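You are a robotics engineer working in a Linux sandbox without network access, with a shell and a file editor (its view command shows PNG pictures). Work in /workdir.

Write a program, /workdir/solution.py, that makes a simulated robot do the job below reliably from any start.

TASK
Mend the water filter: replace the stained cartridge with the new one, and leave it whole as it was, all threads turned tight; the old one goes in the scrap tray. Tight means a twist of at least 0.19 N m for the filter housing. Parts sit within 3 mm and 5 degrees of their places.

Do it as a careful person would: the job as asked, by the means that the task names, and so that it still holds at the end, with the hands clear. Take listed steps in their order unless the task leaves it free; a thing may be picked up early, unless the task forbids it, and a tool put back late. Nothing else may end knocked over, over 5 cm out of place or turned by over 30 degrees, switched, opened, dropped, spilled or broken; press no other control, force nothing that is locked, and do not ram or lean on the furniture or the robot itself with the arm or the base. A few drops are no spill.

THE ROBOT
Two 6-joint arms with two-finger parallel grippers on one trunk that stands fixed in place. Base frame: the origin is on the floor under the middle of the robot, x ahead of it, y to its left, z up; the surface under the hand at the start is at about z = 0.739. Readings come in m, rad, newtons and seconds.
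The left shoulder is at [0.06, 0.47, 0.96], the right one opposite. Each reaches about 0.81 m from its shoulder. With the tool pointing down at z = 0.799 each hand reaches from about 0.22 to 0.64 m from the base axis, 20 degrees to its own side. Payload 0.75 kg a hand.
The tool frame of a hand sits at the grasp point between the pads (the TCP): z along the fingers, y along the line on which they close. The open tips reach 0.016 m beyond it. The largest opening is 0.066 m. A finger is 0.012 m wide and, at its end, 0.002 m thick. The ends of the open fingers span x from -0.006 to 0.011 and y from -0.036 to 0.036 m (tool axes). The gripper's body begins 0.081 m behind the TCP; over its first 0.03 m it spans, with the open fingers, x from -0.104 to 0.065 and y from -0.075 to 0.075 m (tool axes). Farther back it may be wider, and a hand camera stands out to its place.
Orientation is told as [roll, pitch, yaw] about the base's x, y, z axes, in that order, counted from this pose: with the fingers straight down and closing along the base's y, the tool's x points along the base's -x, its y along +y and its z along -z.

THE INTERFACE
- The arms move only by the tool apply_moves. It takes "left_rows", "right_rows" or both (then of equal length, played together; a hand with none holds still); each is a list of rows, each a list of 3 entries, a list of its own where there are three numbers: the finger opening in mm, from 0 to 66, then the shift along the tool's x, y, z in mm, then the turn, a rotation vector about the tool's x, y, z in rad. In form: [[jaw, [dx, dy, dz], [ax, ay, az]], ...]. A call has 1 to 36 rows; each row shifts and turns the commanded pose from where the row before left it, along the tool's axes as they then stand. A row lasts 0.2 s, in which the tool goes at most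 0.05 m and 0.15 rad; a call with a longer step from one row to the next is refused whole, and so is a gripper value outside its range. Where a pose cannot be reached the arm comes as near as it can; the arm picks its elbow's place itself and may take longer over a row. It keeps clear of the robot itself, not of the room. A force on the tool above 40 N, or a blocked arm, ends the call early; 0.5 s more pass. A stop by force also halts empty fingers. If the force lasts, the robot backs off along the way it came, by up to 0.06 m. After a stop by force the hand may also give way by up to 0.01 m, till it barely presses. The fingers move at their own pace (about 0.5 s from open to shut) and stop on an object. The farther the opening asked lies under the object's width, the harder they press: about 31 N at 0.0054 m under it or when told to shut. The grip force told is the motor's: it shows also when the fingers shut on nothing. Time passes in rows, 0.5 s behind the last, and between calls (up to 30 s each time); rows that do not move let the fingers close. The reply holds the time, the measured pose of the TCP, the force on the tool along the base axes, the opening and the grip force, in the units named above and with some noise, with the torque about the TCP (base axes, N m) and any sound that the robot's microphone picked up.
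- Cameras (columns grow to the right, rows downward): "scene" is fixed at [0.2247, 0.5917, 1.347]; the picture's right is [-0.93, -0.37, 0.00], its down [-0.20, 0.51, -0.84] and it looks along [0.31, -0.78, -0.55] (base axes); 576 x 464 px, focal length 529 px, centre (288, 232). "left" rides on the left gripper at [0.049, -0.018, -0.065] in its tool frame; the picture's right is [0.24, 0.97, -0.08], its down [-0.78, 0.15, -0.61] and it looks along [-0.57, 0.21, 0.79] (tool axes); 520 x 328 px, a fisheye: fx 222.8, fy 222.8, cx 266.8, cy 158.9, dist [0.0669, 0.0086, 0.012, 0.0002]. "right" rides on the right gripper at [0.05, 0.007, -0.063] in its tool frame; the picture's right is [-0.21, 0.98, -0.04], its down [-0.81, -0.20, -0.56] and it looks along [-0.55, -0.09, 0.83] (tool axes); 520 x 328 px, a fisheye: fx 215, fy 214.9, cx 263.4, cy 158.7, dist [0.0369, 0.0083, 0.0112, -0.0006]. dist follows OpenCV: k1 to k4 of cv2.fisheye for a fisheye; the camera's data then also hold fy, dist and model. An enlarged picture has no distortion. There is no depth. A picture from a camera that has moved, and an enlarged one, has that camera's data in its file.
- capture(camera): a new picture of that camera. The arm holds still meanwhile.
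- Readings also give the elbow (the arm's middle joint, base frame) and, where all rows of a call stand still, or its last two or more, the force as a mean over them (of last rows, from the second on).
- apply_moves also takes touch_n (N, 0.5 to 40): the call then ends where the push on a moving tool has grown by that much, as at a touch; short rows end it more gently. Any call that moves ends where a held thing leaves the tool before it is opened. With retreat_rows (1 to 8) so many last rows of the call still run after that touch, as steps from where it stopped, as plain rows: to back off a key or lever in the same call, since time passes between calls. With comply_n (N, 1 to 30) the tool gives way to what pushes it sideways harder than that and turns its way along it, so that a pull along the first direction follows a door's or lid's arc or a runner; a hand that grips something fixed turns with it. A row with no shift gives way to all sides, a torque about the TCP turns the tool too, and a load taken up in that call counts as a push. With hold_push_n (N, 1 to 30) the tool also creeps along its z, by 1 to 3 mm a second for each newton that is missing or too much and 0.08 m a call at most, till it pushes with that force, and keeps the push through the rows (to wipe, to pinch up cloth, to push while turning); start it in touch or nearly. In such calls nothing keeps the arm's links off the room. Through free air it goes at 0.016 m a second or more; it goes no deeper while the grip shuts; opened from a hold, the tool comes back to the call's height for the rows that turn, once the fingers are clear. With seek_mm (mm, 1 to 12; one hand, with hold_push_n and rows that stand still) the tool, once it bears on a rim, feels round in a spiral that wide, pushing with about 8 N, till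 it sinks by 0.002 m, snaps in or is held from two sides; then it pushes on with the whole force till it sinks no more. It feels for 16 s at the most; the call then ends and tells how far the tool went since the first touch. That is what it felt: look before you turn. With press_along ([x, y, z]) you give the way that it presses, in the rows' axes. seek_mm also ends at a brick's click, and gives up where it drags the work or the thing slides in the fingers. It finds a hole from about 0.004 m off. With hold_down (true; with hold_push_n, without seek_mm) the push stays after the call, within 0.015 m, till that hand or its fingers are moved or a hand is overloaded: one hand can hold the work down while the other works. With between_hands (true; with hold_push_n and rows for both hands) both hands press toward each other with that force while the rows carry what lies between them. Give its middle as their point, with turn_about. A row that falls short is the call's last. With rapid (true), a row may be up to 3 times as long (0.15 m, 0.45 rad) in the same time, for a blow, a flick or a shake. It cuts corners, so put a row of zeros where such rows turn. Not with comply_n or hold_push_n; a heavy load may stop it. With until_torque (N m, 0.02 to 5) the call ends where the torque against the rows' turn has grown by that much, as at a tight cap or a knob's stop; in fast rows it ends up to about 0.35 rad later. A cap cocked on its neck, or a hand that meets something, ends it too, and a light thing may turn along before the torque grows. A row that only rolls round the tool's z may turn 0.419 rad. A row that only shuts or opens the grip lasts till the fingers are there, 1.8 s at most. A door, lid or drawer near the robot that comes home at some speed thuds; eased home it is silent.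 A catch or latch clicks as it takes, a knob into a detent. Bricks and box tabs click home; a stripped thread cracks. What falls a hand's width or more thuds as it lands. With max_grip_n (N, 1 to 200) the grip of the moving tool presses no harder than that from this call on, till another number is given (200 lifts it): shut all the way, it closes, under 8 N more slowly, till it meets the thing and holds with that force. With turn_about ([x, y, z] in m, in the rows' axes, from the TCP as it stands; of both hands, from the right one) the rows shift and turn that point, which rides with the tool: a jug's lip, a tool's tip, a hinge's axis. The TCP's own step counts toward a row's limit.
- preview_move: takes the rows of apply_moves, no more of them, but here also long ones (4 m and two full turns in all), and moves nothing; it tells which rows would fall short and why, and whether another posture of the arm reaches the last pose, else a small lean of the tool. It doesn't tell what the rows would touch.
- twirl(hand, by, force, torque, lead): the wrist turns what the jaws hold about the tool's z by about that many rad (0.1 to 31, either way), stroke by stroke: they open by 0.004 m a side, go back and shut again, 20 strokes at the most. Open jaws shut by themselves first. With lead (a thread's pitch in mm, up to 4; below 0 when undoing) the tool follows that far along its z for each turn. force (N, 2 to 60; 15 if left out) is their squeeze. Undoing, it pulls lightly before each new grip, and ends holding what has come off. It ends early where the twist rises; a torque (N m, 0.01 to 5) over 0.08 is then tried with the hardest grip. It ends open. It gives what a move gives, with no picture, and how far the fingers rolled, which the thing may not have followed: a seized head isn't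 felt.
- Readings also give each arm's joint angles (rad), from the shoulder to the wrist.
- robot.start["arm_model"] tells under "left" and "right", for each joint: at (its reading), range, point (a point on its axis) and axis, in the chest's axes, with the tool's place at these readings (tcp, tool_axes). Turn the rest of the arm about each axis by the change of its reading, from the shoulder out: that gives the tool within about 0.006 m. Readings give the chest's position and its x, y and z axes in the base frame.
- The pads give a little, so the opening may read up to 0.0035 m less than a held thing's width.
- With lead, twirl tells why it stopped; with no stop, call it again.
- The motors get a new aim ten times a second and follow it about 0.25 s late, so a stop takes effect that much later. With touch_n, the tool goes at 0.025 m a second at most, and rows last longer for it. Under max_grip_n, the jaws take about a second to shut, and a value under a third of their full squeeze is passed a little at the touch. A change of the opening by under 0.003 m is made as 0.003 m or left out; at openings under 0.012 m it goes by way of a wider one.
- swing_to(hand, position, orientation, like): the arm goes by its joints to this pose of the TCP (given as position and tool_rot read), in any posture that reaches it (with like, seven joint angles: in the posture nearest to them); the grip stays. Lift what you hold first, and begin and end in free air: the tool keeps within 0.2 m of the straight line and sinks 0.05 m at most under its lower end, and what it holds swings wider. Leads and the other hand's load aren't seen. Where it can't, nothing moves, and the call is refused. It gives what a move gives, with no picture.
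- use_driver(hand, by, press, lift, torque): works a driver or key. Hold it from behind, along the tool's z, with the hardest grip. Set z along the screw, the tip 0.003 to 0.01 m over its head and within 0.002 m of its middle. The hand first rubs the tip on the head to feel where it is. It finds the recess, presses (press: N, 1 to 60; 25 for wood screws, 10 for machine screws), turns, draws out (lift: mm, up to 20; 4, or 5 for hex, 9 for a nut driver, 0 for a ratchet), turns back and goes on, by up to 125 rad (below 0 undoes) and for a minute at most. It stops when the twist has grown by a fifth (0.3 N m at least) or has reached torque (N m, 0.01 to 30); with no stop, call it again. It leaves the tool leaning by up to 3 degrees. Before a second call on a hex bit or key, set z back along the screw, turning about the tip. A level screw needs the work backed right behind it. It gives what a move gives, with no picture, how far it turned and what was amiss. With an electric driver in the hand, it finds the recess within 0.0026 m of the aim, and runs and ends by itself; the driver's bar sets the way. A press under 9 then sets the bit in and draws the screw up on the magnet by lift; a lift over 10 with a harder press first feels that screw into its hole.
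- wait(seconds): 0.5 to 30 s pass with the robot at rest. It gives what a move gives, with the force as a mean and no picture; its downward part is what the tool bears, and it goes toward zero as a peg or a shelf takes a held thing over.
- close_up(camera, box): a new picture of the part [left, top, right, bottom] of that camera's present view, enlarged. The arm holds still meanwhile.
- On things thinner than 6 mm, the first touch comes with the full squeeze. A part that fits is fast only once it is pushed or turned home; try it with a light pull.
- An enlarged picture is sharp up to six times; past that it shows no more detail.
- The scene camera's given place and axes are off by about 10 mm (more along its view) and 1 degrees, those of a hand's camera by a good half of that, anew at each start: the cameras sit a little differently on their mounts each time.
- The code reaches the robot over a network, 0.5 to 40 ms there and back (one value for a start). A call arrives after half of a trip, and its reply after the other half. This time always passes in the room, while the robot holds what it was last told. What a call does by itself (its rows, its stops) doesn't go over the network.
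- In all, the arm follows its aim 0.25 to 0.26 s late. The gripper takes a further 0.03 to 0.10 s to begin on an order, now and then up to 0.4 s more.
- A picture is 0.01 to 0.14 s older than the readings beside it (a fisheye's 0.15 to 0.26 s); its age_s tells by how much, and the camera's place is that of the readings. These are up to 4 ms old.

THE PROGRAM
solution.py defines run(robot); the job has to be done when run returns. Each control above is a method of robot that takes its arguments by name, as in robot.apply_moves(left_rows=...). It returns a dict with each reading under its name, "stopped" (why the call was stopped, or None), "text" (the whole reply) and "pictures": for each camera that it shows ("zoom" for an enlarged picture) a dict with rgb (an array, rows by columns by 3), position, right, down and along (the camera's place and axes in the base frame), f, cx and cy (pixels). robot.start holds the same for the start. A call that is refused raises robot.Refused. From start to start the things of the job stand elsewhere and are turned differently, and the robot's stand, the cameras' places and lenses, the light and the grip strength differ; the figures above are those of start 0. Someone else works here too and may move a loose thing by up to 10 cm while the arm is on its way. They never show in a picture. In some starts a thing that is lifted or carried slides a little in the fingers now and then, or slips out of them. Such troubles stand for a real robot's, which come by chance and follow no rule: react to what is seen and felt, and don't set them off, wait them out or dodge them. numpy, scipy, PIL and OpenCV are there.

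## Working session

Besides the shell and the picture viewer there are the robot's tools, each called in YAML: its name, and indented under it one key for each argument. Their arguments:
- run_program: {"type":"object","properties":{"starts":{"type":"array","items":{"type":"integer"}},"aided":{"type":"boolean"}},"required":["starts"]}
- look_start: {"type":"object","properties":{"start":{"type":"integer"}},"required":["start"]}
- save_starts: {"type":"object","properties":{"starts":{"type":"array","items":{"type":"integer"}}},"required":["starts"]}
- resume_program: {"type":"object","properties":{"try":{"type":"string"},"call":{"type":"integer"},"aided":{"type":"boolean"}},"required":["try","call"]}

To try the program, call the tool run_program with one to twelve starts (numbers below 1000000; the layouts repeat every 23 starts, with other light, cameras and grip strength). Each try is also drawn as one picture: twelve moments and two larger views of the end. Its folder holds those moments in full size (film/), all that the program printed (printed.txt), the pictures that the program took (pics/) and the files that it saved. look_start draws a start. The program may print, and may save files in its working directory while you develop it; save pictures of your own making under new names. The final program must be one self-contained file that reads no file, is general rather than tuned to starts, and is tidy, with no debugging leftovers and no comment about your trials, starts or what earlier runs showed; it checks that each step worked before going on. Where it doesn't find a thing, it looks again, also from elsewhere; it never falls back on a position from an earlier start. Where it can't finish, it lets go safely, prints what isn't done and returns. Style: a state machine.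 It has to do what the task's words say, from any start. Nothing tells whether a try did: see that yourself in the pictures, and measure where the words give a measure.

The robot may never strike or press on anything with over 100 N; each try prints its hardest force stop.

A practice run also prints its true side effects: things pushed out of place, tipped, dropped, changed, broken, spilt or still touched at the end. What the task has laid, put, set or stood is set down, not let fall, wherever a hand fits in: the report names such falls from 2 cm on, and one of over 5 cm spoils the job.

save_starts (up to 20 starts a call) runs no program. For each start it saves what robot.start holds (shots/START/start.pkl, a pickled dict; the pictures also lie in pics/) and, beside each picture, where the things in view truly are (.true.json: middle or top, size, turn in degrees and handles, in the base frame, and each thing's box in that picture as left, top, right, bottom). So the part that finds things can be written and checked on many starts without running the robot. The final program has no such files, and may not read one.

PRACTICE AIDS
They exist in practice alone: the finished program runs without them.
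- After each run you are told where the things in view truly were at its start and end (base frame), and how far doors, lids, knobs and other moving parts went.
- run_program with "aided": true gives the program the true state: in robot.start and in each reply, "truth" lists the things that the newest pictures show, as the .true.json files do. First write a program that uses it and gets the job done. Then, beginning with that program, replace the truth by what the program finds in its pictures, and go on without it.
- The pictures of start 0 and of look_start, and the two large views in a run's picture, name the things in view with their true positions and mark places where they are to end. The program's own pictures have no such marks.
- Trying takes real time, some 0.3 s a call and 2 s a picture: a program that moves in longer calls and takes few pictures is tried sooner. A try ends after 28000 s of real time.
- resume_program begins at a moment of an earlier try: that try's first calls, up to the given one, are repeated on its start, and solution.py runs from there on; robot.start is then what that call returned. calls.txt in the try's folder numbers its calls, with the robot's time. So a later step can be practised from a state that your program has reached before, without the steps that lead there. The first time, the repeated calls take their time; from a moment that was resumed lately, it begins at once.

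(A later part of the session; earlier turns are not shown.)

```bash
cd /workdir && cat src/h_job.py
```

```text
# ----------------------------------------------------------------- the job

ROLL_START, ROLL_END, ROLL_LIMIT = 2.65, 2.85, 3.0
THREAD_PITCH = 3.0
TIGHT_TWIST, AIMED_TWIST = 0.19, 0.36
SURVEY_POSES = [pose((330, -170, 1080), pointing(0, 0.3)), pose((340, -200, 1070), pointing(0.7, 0.15)),
                pose((380, -60, 1070), pointing(0.5, 0.3)), pose((380, -300, 1070), pointing(0.2, 0.1))]
CLOSE_VIEWS = [((-40, -30, 110), 0.4, 0.2), ((-50, 0, 65), -0.2, 0.2), ((0, -40, 65), 0.9, 0.1), ((0, 0, 50), 0.5, 0.0)]
LEFT_VIEWS = [(330, 0.6, 0.0), (340, 0.6, -0.6), (300, 0.45, 0.5), (380, 0.7, -0.3), (280, 0.5, 0.0)]
TRAY_VIEWS = [(-10, -125, 250), (-10, 110, 250), (-10, -170, 280), (-10, 160, 280), (-10, 0, 300)]
MOST_TROUBLES = 18


class Job(Handling):
    """The state machine. Each state is a method that returns the next state."""

    def __init__(self, robot):
        super().__init__(robot)
        self.surveyed = self.closing = self.tight = False
        self.strokes_out, self.troubles = 3, 0
        self.seated, self.failed = set(), []

    def run(self):
        state = self.decide
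        while state:
            dbg('\n==', state.__name__, self.link.readings['t']) if state != self.decide else 0 #D
            try:
                state = state()
            except (Trouble, ValueError, cv2.error) as trouble:
                print(f"{state.__name__}: {trouble}")
                dbg('Trouble', trouble if isinstance(trouble, Trouble) else __import__('traceback').format_exc()) #D
                self.troubles += 1
                self.failed.append((state, str(trouble)))
                state = self.recover if self.troubles < MOST_TROUBLES + 6 else self.report
            dbg_truth() #D

    def decide(self):
        """Chooses the next step from where the parts are."""
        old, new, cap, housing = self.parts
        places, held = [part.place for part in self.parts], self.holds[self.right]
        if self.troubles >= MOST_TROUBLES or GIVEN_UP in places[1:]:
            return self.withdraw
        if not self.surveyed:
            return self.survey
        if self.tray is None:
            return self.survey_tray
        if self.holds[self.left]:
            return self.scrap_old
        if held and held.held_across():
            return self.park
        if LOST in places:
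            return self.search
        if FALLEN in places:
            return self.take_fallen
        if housing.place == ON_FILTER and not self.closing:
            return self.unscrew if self.strokes_out else self.take_housing
        if held is housing and cap not in self.seated or held is cap and new not in self.seated:
            return self.park
        if cap.place == ON_FILTER and new not in self.seated:
            return self.take_cap
        if old.place not in (IN_TRAY, GIVEN_UP):
            return self.hand_over
        if housing.place == ON_FILTER:
            return self.withdraw if self.tight else self.screw_on
        return self.fit_new if new not in self.seated else self.fit_cap if cap not in self.seated else self.fit_housing

    def sighting(self, arm, goal, box, area):
        """Looks for the closed filter from `goal`: a list of one sighting for `calibrate`, or of none."""
        arm.move(goal)
        view = arm.look(box)
        fit = find_filter(view, self.filter_shape(), self.size, self.floor, area)
        dbg_fit(view, 'survey', self.filter_shape(), fit) #D
        return [(arm.joints(), rigid(inv(fit.pose) @ view.camera))] if fit else []

    def survey(self):
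        """Finds the filter and, from several sides of it, its size and the right arm's errors."""
        arm = self.right
        self.left.move(REST["left"])
        arm.find_camera(SURVEY_POSES)
        for goal in SURVEY_POSES:
            sightings = self.sighting(arm, goal, WIDE_BOX, TABLE_AREA)
            if sightings:
                break
        else:
            raise Trouble("the filter is not found")
        self.base, self.size, arm.slack = calibrate(arm, sightings, self.size, 0.01)
        for shift, yaw, lean in CLOSE_VIEWS:
            top = np.r_[self.base[:2, 3], self.floor + (DECK + self.housing.height) * self.size]
            goal = arm.leaning(pose(top + shift, pointing(yaw, lean)))
            sightings += self.sighting(arm, goal, NEAR_BOX, around(self.base, 140))
            if len(sightings) > 2:
                self.base, self.size, arm.slack = calibrate(arm, sightings, self.size, 0.1)
                self.floor = self.base[2, 3]
        if len(sightings) < 4:
            raise Trouble("the filter is not seen from enough sides")
        dbg('base', self.base[:3, 3], self.size, arm.slack / DEG) #D
        self.map_table(with_backdrop=True)
        self.surveyed = True
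        return self.decide

    def survey_tray(self):
        """Measures the left arm's errors against the filter, then finds the tray."""
        arm, sightings = self.left, []
        self.make_way(arm)
        goals = [arm.facing(self.level(60)[:3, 3], *view) for view in LEFT_VIEWS]
        arm.find_camera([REST["left"]] + goals)
        for goal in goals:
            if len(sightings) < 3:
                sightings += self.sighting(arm, goal, WIDE_BOX, around(self.base, 160))
        if len(sightings) < 2:
            raise Trouble("the left camera does not see the filter")
        base, _, arm.slack = calibrate(arm, sightings, self.size, 0.003)
        arm.stand = self.base @ inv(base) @ arm.stand
        dbg('left slack', arm.slack / DEG, base[:3, 3], bearing(arm.stand[:3, 0]) / DEG) #D
        self.search_tray()
        self.rest(arm)
        return self.decide

    def unscrew(self):
        """Turns the housing back by one stroke of the wrist; where it catches, it is eased the other way."""
        arm = self.right
        self.grasp(self.housing, ROLL_START)
        dbg('stroke', self.offset(self.housing), self.right.opening()) #D
        for limit in (0.45, 0.55, 0.7, 0.9, 1.2):
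            angle = -ROLL_END - arm.joints()[5]
            if not arm.roll(angle, pace=0.12, sink=THREAD_PITCH * angle / (2 * np.pi), until_torque=limit):
                break
            dbg('caught', arm.joints()[5], arm.read('torque')) #D
            arm.roll(min(0.4, ROLL_LIMIT - arm.joints()[5]), pace=0.1, sink=-1.0, until_torque=1.0)
        self.let_go(arm, ON_FILTER)
        self.strokes_out -= 1
        return self.decide

    def take_housing(self):
        """Tries with a light pull whether the housing is off its thread, and lifts it off."""
        arm, housing = self.right, self.housing
        self.map_table()
        self.grasp(housing)
        self.watch_filter()
        hand, before = arm.pose(), self.offset(housing)[2]
        route = arm.route([arm.leaning(raised(hand, 30), self.level(housing.entry)[:3, 3])], 3.5)
        for step in range(1, len(route)):
            arm.follow(route[step - 1:step + 1])
            if arm.pose()[2, 3] > hand[2, 3] + 5:
                break
        self.watch_filter()
        dbg('tug', before, self.offset(housing)[2], arm.pose()[2, 3] - hand[2, 3], step) #D
        if self.offset(housing)[2] < min(before + 2.5, 10.0):
            arm.follow(route[step::-1])
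            self.strokes_out = 1
            raise Trouble("the housing is still on its thread")
        self.lift_off(housing)
        return self.park

    def take_cap(self):
        self.map_table()
        self.pick_up(self.cap)
        return self.park

    def park(self):
        """Puts down what the right hand holds, and sees that it stands."""
        part = self.holds[self.right]
        if not part.held_across():
            self.pick_up(part)
            self.set_down(part)
        elif part is self.cap and part.in_hand[2, 2] < TIPPABLE:
            self.tip_cap_over()
        elif part.in_hand[2, 2] > 0 or not self.stand_up(part):
            self.lay_clear(part)
        if part.place == STANDING:
            self.hover(part)
        return self.decide

    def hand_over(self):
        """Takes the stained cartridge and passes it to the left hand, which grips it across."""
        right, left, old = self.right, self.left, self.old
        self.pick_up(old)
        yaw, lean = 80 * DEG, 60 * DEG
        place = np.array([390, 40, self.floor + TAP_TOP * self.size + 95])
        right.move(right.eased(raised(right.pose(), place[2] + 25 - right.pose()[2, 3])),
                   pose(place, pointing(yaw, lean)))
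        self.look(right)
        for back in (70, 45, 0):
            axes = pointing(yaw, lean - np.pi / 2)
            axes = swing(axes[:, 0], old.pose[:3, 2]) @ axes
            left.move(pose(carry(self.scaled(old.pose), UP * 46), axes) @ pose(-UP * (back + 5)),
                      pace=25.0 if back == 70 else 5.0)
            if back:
                view = left.look()
                fit = view.refine(STAINED_PLEATS, view.slide(STAINED_PLEATS, self.scaled(old.pose), 35.0))
                dbg_fit(view, 'handover', STAINED_PLEATS, fit) #D
                if not fit.good(0.5):
                    raise Trouble("the left hand does not see the stained cartridge")
                old.pose = rigid(fit.pose)
        in_right = old.in_hand
        try:
            self.shut(left, old)
        except Trouble:
            self.holds[left], old.in_hand = None, in_right
            raise
        self.let_go(right, IN_HAND)
        return self.scrap_old

    def scrap_old(self):
        """Looks past the stained cartridge for the tray, lays it in, and sees that it lies there."""
        arm, old = self.left, self.old
        self.make_way(arm)
        axes = pointing(bearing(-self.laying_pose(self.tray)[:3, 0]))
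        goals = [arm.leaning(pose(self.tray[:3, 3] - axes @ view, axes), self.tray[:3, 3]) for view in TRAY_VIEWS]
        for goal in sorted(goals[:2], key=arm.stretch) + goals[2:]:
            if arm.posture(goal, arm.joints()):
                self.travel(arm, goal)
                if self.see_tray(self.look(arm, WIDE_BOX)):
                    break
        else:
            self.search_tray()
        self.lay_down(raised(self.tray, TRAY_FLOOR))
        view = self.look(arm, LONG_BOX)
        if self.see_tray(view) and self.see_lying(view, old):
            old.place = IN_TRAY if self.lies_in_tray(old) else FALLEN
        return self.decide

    def fit_new(self):
        return self.fit(self.new)

    def fit_cap(self):
        return self.fit(self.cap)

    def fit(self, part):
        """Sets the part onto the filter, unless it is there, and sees that it is down on its seat."""
        for _ in range(3):
            if part.place == ON_FILTER:
                self.hover(part)
                dbg('seated', self.offset(part)) #D
                if self.offset(part)[2] < 2.5:
                    self.seated.add(part)
                    return self.decide
            self.pick_up(part)
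            self.insert(part, part.seat)
            self.let_go(self.right, ON_FILTER)
        raise Trouble(f"the {part.name} is not down on its seat")

    def fit_housing(self):
        """Lowers the housing over the cartridge onto the neck, and starts its thread."""
        housing = self.housing
        self.pick_up(housing)
        self.closing = True
        self.insert(housing, self.cap.seat)
        self.lower(housing, np.linspace(110, NECK_TOP + 5, 8))
        for _ in range(4):
            self.line_up(housing, NECK_TOP + 5, settle=False)
            if self.lower(housing, np.arange(NECK_TOP - 1, DECK - 10, -2.5), 4.0) < NECK_TOP - 3.5:
                break
            self.draw_up(housing, 10.0)
        else:
            raise Trouble("the housing does not go onto the neck")
        housing.place = ON_FILTER
        self.turn_in()
        return self.screw_on

    def turn_in(self):
        """One stroke along the thread. Tells whether the twist rose."""
        arm = self.right
        angle = ROLL_END - arm.joints()[5]
        rose = arm.roll(angle, pace=0.15, sink=THREAD_PITCH * angle / (2 * np.pi), until_torque=0.12)
        dbg('screw', rose, arm.joints()[5], arm.read('force'), arm.read('torque')) #D
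        self.let_go(arm, ON_FILTER)
        return rose

    def screw_on(self):
        for _ in range(5):
            self.grasp(self.housing, -ROLL_END)
            dbg('stroke', self.offset(self.housing), self.right.opening()) #D
            if self.turn_in():
                return self.tighten
        self.closing = False
        raise Trouble("the housing's thread does not take")

    def tighten(self):
        """Presses the filter onto the table and turns the housing until the twist is well over tight."""
        arm, housing = self.right, self.housing
        self.grasp(housing)
        hand, twists = arm.pose(), []
        arm.press([raised(hand, -depth) for depth in np.arange(1.5, 14, 1.5)], 7.0)
        while len(twists) < 3 or (np.mean(twists[-3:]) < AIMED_TWIST and len(twists) < 70):
            arm.roll(0.025)
            twists.append(arm.read("torque")[2])
        twist = np.convolve(twists, np.ones(3) / 3, "valid").max()
        dbg('twists', np.array(twists), arm.read('force')) #D
        self.let_go(arm, ON_FILTER)
        self.sight(arm, housing)
        dbg('seated', self.offset(housing), twist) #D
        if twist < TIGHT_TWIST + 0.1:
            raise Trouble(f"the housing took only {twist:.2f} N m")
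        if self.offset(housing)[2] > 2.5:
            self.closing, self.strokes_out = False, 3
            raise Trouble(f"the housing binds {self.offset(housing)[2]:.1f} mm over its seat")
        print(f"The housing is tightened with {twist:.2f} N m.")
        self.tight = True
        if self.old.place == GIVEN_UP:
            self.old.place = LOST
        return self.decide

    def search(self):
        part = next(part for part in self.parts if part.place == LOST)
        self.seated.discard(part)
        part.place = self.search_part(part)
        dbg('found', part.name, part.place, part.pose is not None and (self.along(part, 0.5), part.pose[:3, 2])) #D
        return self.decide

    def take_fallen(self):
        """Picks up a fallen part; what stands too near it is moved first."""
        part = next(part for part in self.parts if part.place == FALLEN)
        self.troubles += 1
        arms = [self.left, self.right] if part is self.old else [self.right]
        grips = [(arm, self.choose_grip(arm, part)) for arm in arms]
        dbg('grips', [(arm.side, grip and (round(grip[0], 1), grip[2] is part.pose, grip[3])) for arm, grip in grips]) #D
        grips = [(grip[0] + 25 * (arm is self.left), arm, *grip[2:]) for arm, grip in grips if grip]
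        near = [other for other in self.parts
                if other.place == STANDING and norm((other.pose[:3, 3] - self.along(part, 0.5))[:2]) < 110]
        if near and all(score < -80 for score, *_ in grips):
            self.map_table()
            self.pick_up(near[0])
            return self.park
        if grips:
            _, arm, part.pose, grip = max(grips, key=first)
            self.pick_up_fallen(arm, part, grip)
        else:
            part.place = GIVEN_UP
        return self.decide

    def recover(self):
        """After a trouble: notes what has left the hands, and draws empty hands back.

        A part with which the same trouble has come twice is put down, to be gripped anew.
        """
        self.link.call("wait", seconds=1.0)
        for arm, part in self.holds.items():
            if part and not self.gripping(arm):
                self.holds[arm], part.place, part.pose = None, LOST, arm.pose() @ part.in_hand
                dbg('dropped', part.name, 'foot', part.pose[:3, 3] - self.base[:3, 3]) #D
            elif part and part.place != IN_HAND:
                self.holds[arm] = None
        if self.housing.place != IN_HAND:
            self.seated.discard(self.cap)
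        for arm, part in self.holds.items():
            if not part:
                arm.set_jaw(OPEN)
                if arm.pose()[2, 3] < self.floor + 250 or arm is self.left and self.holds[self.right] is self.old:
                    arm.draw_back(8.0)
        if self.surveyed and not self.holds[self.left]:
            self.rest(self.left)
        if self.failed[-2:-1] == self.failed[-1:] and self.holds[self.right] and not self.holds[self.left]:
            return self.unload if self.failed[-1][0] == self.park else self.park
        return self.decide

    def unload(self):
        """Lowers what the hands hold right where it is, until it is borne, and lets go."""
        for arm, part in self.holds.items():
            if part:
                hand = arm.pose()
                arm.press([raised(hand, -depth) for depth in np.arange(3, hand[2, 3] - self.floor, 3.0)])
                self.let_go(arm, LOST)
        return self.decide

    def withdraw(self):
        """Sets down whatever the hands still hold, and takes them clear."""
        if any(self.holds.values()) and self.troubles >= MOST_TROUBLES + 2:
            return self.unload
        if self.holds[self.right]:
            return self.park
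        if self.holds[self.left]:
            self.make_way(self.left)
            self.lay_down(pose((self.base[0, 3], self.base[1, 3] + 250, self.floor)))
        for arm in self.holds if self.surveyed else []:
            self.rest(arm)
        return self.report

    def report(self):
        if self.tight and self.old.place == IN_TRAY:
            print("The filter is mended and the stained cartridge is in the scrap tray.")
            return None
        if not self.tight:
            print("Not done: the filter is not closed tight over the new cartridge.")
        if self.old.place != IN_TRAY:
            print("Not done: the stained cartridge is not in the scrap tray.")
        for part in self.parts:
            print(f"The {part.name} is {part.place}.")
        return None


def run(robot):
    Job(robot).run()
```

```bash
cd /workdir && cat src/g_hands.py
```

```text
# ---------------------------------------------------------------- handling

# A grip on a fallen part: at what share of its height; the hand's yaw (None: along the part), its
# tilt towards the part's foot and its lean sideways; how far aside of the part it comes down; and
# how far the part's axis lies beyond the grasp point.
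Grip = namedtuple("Grip", "share yaw tilt lean aside depth")
TIPPABLE = np.cos(28 * DEG)


def crowding(gaps):
    return np.maximum(15 - gaps, 0).sum()


def best_reached(arm, options):
    """Of options (score, pose, ...), the best whose pose the arm reaches; or None."""
    return next((option for option in sorted(options, key=first, reverse=True) if arm.reaches(option[1])), None)


class Handling(Lookout):
    """Taking, setting down and fitting the parts."""

    def grip_pose(self, part, roll):
        """Where the right hand holds an upright part from above."""
        hand = self.right.upright(carry(self.scaled(part.pose), UP * part.grip), roll)
        axes = swing(UP, part.pose[:3, 2]) @ hand[:3, :3]
        return self.right.leaning(pose(hand[:3, 3] - axes[:, 0], axes))

    def cross_pose(self, part, frame, grip, back=0.0, out=1.8):
        """Where a hand is, `back` from its grip on a part that lies at `frame` and `out` times as far aside."""
        axis = frame[:3, 2] if grip.yaw is None else heading(grip.yaw)
        side = rot(axis * grip.lean) @ unit(np.cross(UP, axis))
        place = carry(self.scaled(frame), UP * part.height * grip.share)
        square = pose(place, np.c_[-axis, side, np.cross(side, axis)])
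        return square @ pose((0, out * grip.aside, -back), rot([0, grip.tilt, 0])) @ pose((-2, 0, -grip.depth))

    def holding_pose(self, part, frame, roll=0.0):
        """Where the right hand is when the part that it holds stands at `frame`."""
        hand = self.right.upright(frame[:3, 3], roll)
        held = hand @ part.in_hand
        return pose(frame[:3, 3], swing(held[:3, 2], frame[:3, 2])) @ pose(-held[:3, 3]) @ hand

    def sight(self, arm, part):
        """Finds the part under the hand; if it is not there, it counts as lost."""
        see = {ON_FILTER: self.see_fitted, STANDING: self.see_standing, FALLEN: self.see_lying}[part.place]
        if not see(self.look(arm, LONG_BOX if part.place == FALLEN else NEAR_BOX), part):
            part.place = LOST
            raise Trouble(f"the {part.name} is not seen where it was")

    def hover(self, part, roll=0.0):
        """Looks at an upright part from close above."""
        arm = self.right
        self.make_way(arm)
        if part.place == ON_FILTER:
            high = 0 if part.pose is None else np.clip(self.offset(part)[2] - 8, 0, 15)
            part.pose = self.level(part.seat + 4 + high)
        self.travel(arm, arm.leaning(arm.upright(self.along(part, 1) + UP * 45, arm.joints()[5].clip(-2.9, 2.9))))
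        if abs(arm.joints()[5] - roll) > 0.2:
            arm.roll(roll - arm.joints()[5])
        self.sight(arm, part)

    def centre(self, arm, part, aim):
        """Brings the hand by eye to the pose that `aim` gives for the part. Tells how much deeper it ends."""
        for slack in np.arange(10) * 0.2 + (0.7 if part is self.housing else 2.0 if part.place == FALLEN else 1.0):
            miss = inv(aim()) @ arm.pose()
            dbg('  grasp miss', miss[:3, 3], rotvec(miss[:3, :3]) / DEG) #D
            if norm(miss[:3, 3] * (0.7, 1, 0.2)) < slack and norm(miss[:2, 2]) < slack * DEG:
                return miss[2, 3]
            if norm(aim()[:2, 3] - arm.pose()[:2, 3]) < 25:
                arm.settle(aim())
            elif part.place == FALLEN:
                raise Trouble(f"the {part.name} lies elsewhere than it seemed")
            else:
                self.travel(arm, arm.leaning(raised(aim(), 20)))
            self.sight(arm, part)
        raise Trouble(f"the hand could not be centred over the {part.name}")

    def grasp(self, part, roll=0.0):
        """Centres the right hand over an upright part, comes down and shuts on it."""
        arm, clear = self.right, TIP + (part.height - part.grip) * self.size + 8
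        self.hover(part, roll)
        deep = self.centre(arm, part, lambda: self.grip_pose(part, roll) @ pose(-UP * clear))
        arm.move(pose(self.grip_pose(part, roll)[:3, 2] * (clear - deep)) @ arm.pose(), pace=4.0)
        self.shut(arm, part)

    def side_grips(self, arm, part):
        """Yields (cost, the part's pose, grip) for a part on its side; a cartridge may be taken end for end.

        The right hand tilts, where there is room, so that it can stand the part up. A hand
        that comes down aside first rolls the part off what it lies against.
        """
        slim, aside = part is not self.housing, OPEN / 2 + 3 - part.radius * self.size
        frames = [part.pose, self.end_for_end(part)] if slim else [part.pose]
        tilts = np.array([0, 20, -20] if arm is self.left else [30, 20, 10, -5, -25]) * DEG
        leans, ways = np.array([0, 7, -7, 14, -14, 22, -22]) * DEG, (0, 1, -1) if slim else [0]
        for frame, share, tilt, lean, way in itertools.product(frames, (0.4, 0.53, 0.66, 0.79), tilts, leans, ways):
            cost = 20 * abs(tilt - tilts[0]) + 30 * abs(lean) + 8 * abs(way) + 30 * abs(share - 0.53)
            stands = tilt > 0 and share * part.height + 60 * tilt > 62
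            cost += 55 * (part is self.new and frame is not part.pose) + 25 * (arm is self.right and not stands)
            yield cost, frame, Grip(share, None, tilt, lean, way * aside, 6)

    def cap_grips(self):
        """Yields the same for the cap; an upturned one can be tipped over only from a slanting grip."""
        axis = self.cap.pose[:3, 2]
        for yaw, tilt in itertools.product(np.arange(0, 360, 10) * DEG, np.array([0, 20, -20, 38, -38]) * DEG):
            grip = Grip(0.6, yaw, tilt, 0, 0, 13 if axis[2] > 0.9 else 8)
            held = axis @ self.cross_pose(self.cap, self.cap.pose, grip)[:3, :3]
            yield 15 * abs(tilt) + 150 * abs(held[1]) + 35 * (held[2] > TIPPABLE), self.cap.pose, grip

    def choose_grip(self, arm, part):
        """The best way to grip a fallen part: (score, the hand's pose, the part's pose, grip); or None."""
        balls, options = self.clutter(but=part), []
        for cost, frame, grip in self.cap_grips() if part is self.cap else self.side_grips(arm, part):
            goal = self.cross_pose(part, frame, grip)
            gaps = self.gaps(goal, balls)
            if gaps.min() > -12:
                options.append((-crowding(gaps) - cost - arm.strain(goal), goal, frame, grip))
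        return best_reached(arm, options)

    def pick_up_fallen(self, arm, part, grip):
        """Centres a hand over a fallen part, shuts on it and lifts it."""
        clear = min(part.radius, part.height / 2) * self.size + 22
        self.make_way(arm)
        self.travel(arm, arm.leaning(raised(self.cross_pose(part, part.pose, grip, clear, 1), 50)))
        self.sight(arm, part)
        self.centre(arm, part, lambda: self.cross_pose(part, part.pose, grip, clear, 1))
        path = ((21, 1), (21, 2.4), (21, 1.8), (0, 1.8))
        arm.move(*[self.cross_pose(part, part.pose, grip, back, out) for back, out in path], pace=4.0)
        part.pose = pose(arm.pose()[:3, 1] * 1.8 * grip.aside) @ part.pose
        self.shut(arm, part)
        part.place = IN_HAND
        arm.move(arm.leaning(raised(arm.pose(), 50)), pace=6.0)

    def shut(self, arm, part):
        arm.set_jaw(0, max_grip_n=part.squeeze)
        self.holds[arm], part.in_hand = part, inv(arm.pose()) @ part.pose
        self.check_grip(arm)

    def release(self, arm, place, opening):
        part, self.holds[arm] = self.holds[arm], None
        part.pose, part.place = arm.pose() @ part.in_hand, place
        arm.set_jaw(opening)

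    def let_go(self, arm, place):
        """Opens the hand and draws it back off the part."""
        self.release(arm, place, OPEN)
        arm.draw_back()

    def draw_up(self, part, rise):
        """Draws the held part up along the filter's axis."""
        arm, hand, pivot = self.right, self.right.pose(), self.level(part.entry)[:3, 3]
        arm.move(*[arm.leaning(pose(self.base[:3, 2] * height) @ hand, pivot)
                   for height in np.linspace(0, rise, int(rise / 10) + 2)[1:]], pace=5.0)

    def lift_off(self, part):
        """Draws the held part off the filter, keeping it on the axis by eye."""
        part.place, part.pose = IN_HAND, self.right.pose() @ part.in_hand
        start = part.seat + self.offset(part)[2] / self.size + 20
        self.draw_up(part, 20.0)
        for height in np.arange(part.entry + 27, start + 5, -20.0)[::-1]:
            self.watch_filter()
            dbg('  lift', self.offset(part)) #D
            self.right.move(self.over_filter(part, height), pace=4.0)

    def clear_roll(self, part):
        """The wrist's roll at which the hand best keeps clear of what is beside a standing part."""
        balls = self.obstacles(but=part)
        return min(np.arange(-6, 7) * 0.45,
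                   key=lambda roll: crowding(self.gaps(self.grip_pose(part, roll), balls)) + 3 * abs(roll))

    def pick_up(self, part):
        """Takes an upright part clear of what it is on, and sees how it sits in the hand."""
        arm = self.right
        if self.holds[arm] is not part:
            self.grasp(part, self.clear_roll(part) if part.place == STANDING else 0.0)
        part.pose = arm.pose() @ part.in_hand
        *aside, height = self.offset(part)
        if norm(aside) < 20 and height < (part.entry - part.seat) * self.size + 8:
            self.lift_off(part)
        elif part.place != IN_HAND:
            part.place = IN_HAND
            arm.move(arm.leaning(raised(arm.pose(), 25)), pace=6.0)
        self.look(arm)

    def touch_down(self, arm, goal):
        """Lowers what the hand holds, from just over the goal, until it is borne; then eases the push."""
        arm.move(raised(goal, 14), pace=6.0)
        lag = arm.press([raised(goal, height) for height in np.arange(11, -28, -2.5)])
        if lag is None:
            raise Trouble(f"the {self.holds[arm].name} met nothing to stand on")
        arm.move(raised(arm.pose(), max(lag - 4, 1.5)), pace=3.0)

    def roomy_pose(self, part, hand_at, then=pose(-UP * 50)):
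        """Of the poses `hand_at(spot, turn)` over the free spots, the one with most room, also for the step `then`."""
        (spots, scores), balls, options = self.free_spots(part), self.clutter(), []
        for k, turn in itertools.product(np.argsort(scores)[::-1][:120:3], np.arange(-165, 180, 15) * DEG):
            goal = hand_at(spots[k], turn)
            gaps = np.minimum(self.gaps(goal, balls), self.gaps(goal @ then, balls))
            if gaps.min() > -10:
                options.append((scores[k] - crowding(gaps - 15) - self.right.strain(goal), goal))
        best = best_reached(self.right, options)
        dbg('stand', best and (best[0], best[1][:3, 3], self.right.posture(best[1], self.right.joints()))) #D
        return best[1] if best else None

    def bring_down(self, goal):
        """Takes what the right hand holds to a roomy pose, and down onto the table."""
        if goal is None:
            raise Trouble(f"there is no room to put the {self.holds[self.right].name} down")
        self.travel(self.right, raised(goal, 35))
        self.touch_down(self.right, goal)

    def set_down(self, part):
        """Stands a part that is held from above on a free spot."""
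        arm, (spots, scores) = self.right, self.free_spots(part)
        frame = pose(spots[scores.argmax()])
        dbg('spot', part.name, frame[:3, 3]) #D
        self.travel(arm, raised(self.holding_pose(part, frame), 35))
        self.look(arm)
        self.touch_down(arm, self.holding_pose(part, frame))
        self.let_go(arm, STANDING)

    def stand_up(self, part):
        """Stands a part that is held across on a free spot. Tells whether the grip allows that."""
        goal = self.roomy_pose(part, lambda spot, roll: self.holding_pose(part, pose(spot), roll))
        if goal is not None:
            self.bring_down(goal)
            self.let_go(self.right, STANDING)
        return goal is not None

    def lay_clear(self, part):
        """Lays a fallen part as it lay, but on a free spot with room for a better grip."""
        def lying(spot, yaw):
            axis = pointing(yaw) @ part.in_hand[:3, 2]
            hand = pose(axes=swing(axis, -UP if part is self.cap else axis * (1, 1, 0)) @ pointing(yaw))
            body = carry(self.scaled(hand @ part.in_hand), part.body)
            return pose(spot - np.r_[body[:, :2].mean(0), body[:, 2].min()]) @ hand

        self.bring_down(self.roomy_pose(part, lying, then=pose(axes=rot([0, 40 * DEG, 0]))))
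        self.let_go(self.right, LOST)

    def tip_cap_over(self):
        """Sets the cap on its edge and draws it over onto its foot, swivelling in a light grip."""
        arm, cap = self.right, self.cap
        slant = np.arccos(cap.in_hand[2, 2])
        lean = min(38 * DEG, np.pi - slant)

        def on_edge(spot, yaw):
            hand = pose(axes=pointing(yaw, -lean * np.sign(cap.in_hand[0, 2])))
            rim = carry(self.scaled(hand @ cap.in_hand), cap.body)
            return pose(spot - rim[rim[:, 2].argmin()] + cap.radius * unit(hand[:3, 2] * (1, 1, 0))) @ hand

        goal = self.roomy_pose(cap, on_edge)
        self.bring_down(goal)
        hand, ahead = arm.pose(), unit(goal[:3, 2] * (1, 1, 0))
        arc = [cap.radius * self.size * (np.cos(angle) * ahead + np.sin(angle) * UP)
               for angle in np.arange(slant + lean - 5 * DEG, 150 * DEG, 8 * DEG)]
        arm.move(*[raised(pose(point - arc[0]) @ hand, -3) for point in arc[1:]], pace=2.0, max_grip_n=4)
        dbg('tipped', slant / DEG, arm.pose()[:3, 3] - hand[:3, 3], arm.read('force'), arm.opening()); dbg_fit(arm.look(), 'tipped', None, None) #D
        self.let_go(arm, LOST)

    def laying_pose(self, frame):
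        """Where the left hand has the stained cartridge lying about along the frame's x, clear of the tap."""
        arm, hand, old, balls, options = self.left, self.left.pose(), self.old, self.obstacles(), []
        skews, leans = np.array([0, 24, -24]) * DEG, np.arange(-48, 49, 4) * DEG
        for way, skew, shift, lean in itertools.product((1, -1), skews, (0, -12, 12), leans):
            along = way * frame[:3, :3] @ heading(skew)
            axes = pointing(bearing(-along * old.in_hand[0, 2]))
            axes = rot(along * lean) @ swing(axes @ old.in_hand[:3, 2], along) @ axes
            middle = carry(frame, (0, shift * (skew == 0), old.radius * self.size))
            goal = pose(middle - axes @ carry(self.scaled(old.in_hand), UP * old.height / 2), axes)
            cost = 30 * abs(lean) + 8 * abs(skew) + 0.2 * abs(shift) + 2 * angle_between(axes[:, 0], hand[:3, 0])
            options.append((min(self.gaps(goal, balls).min(), 30) - cost, goal))
        best = best_reached(arm, options)
        if not best:
            raise Trouble("the tray is out of reach")
        dbg('lay', best[0], best[1][:3, 2]) #D
        return best[1]

    def lay_down(self, frame):
        """Lays the stained cartridge from the left hand onto the frame's middle."""
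        arm, goal = self.left, self.laying_pose(frame)
        self.travel(arm, arm.eased(raised(goal, 200)))
        arm.move(raised(goal, 70), pace=15.0)
        arm.move(raised(goal, 45), pace=6.0)
        self.touch_down(arm, goal)
        self.release(arm, LOST, arm.opening() + 12)
        arm.move(raised(goal, 50), pace=6.0)
        arm.move(arm.eased(raised(goal, 150)))
        arm.set_jaw(OPEN)

    def over_filter(self, part, height):
        """The hand's pose that has the held part's foot at this height on the filter's axis."""
        return self.right.leaning(self.holding_pose(part, self.level(height)),
                                  self.level(max(height, part.entry))[:3, 3])

    def watch_filter(self):
        """Sees the held part and the filter in one picture."""
        view = self.look(self.right)
        return self.see_filter(view) or self.see_filter(view, BLOCK)

    def line_up(self, part, height, settle=True):
        """Brings the held part's foot onto the filter's axis by eye."""
        for slack in 0.8 + 0.2 * np.arange(8):
            if not self.watch_filter():
                raise Trouble("the filter is not seen under the hand")
            goal = self.over_filter(part, height)
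            miss = inv(goal @ part.in_hand) @ part.pose
            dbg('  line up', miss[:3, 3], rotvec(miss[:3, :3]) / DEG, 'in hand', part.in_hand[:3, 3]) #D
            if norm(miss[:3, 3] * (1, 1, 0.25)) < slack and norm(miss[:2, 2]) < 1.5 * DEG:
                return
            if settle:
                self.right.settle(goal)
            else:
                self.right.move(goal, pace=1.0)

    def lower(self, part, heights, force=5.0):
        """Lowers the held part along the filter's axis. Tells at what height its foot ends."""
        self.right.press([self.over_filter(part, height) for height in heights], force)
        self.watch_filter()
        dbg('lowered', self.offset(part), round(angle_between(part.pose[:3, 2], self.base[:3, 2]) / DEG, 1)) #D
        return part.seat + self.offset(part)[2] / self.size

    def insert(self, part, depth):
        """Sets the held part onto the filter until its foot is down at `depth`."""
        arm = self.right
        self.travel(arm, self.over_filter(part, part.entry + 35))
        if not self.watch_filter():
            self.search_filter()
            self.travel(arm, self.over_filter(part, part.entry + 35))
        for _ in range(4):
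            self.line_up(part, part.entry + 5)
            height = self.lower(part, np.arange(part.entry - 2, depth - 16, -3.0))
            if depth + 2.5 < height < part.entry - 4:
                height = self.lower(part, np.arange(height - 2, depth - 10, -2.0), 10.0)
            if height < depth + 2.5:
                return
            self.lift_off(part)
        raise Trouble(f"the {part.name} does not go onto the filter")
```

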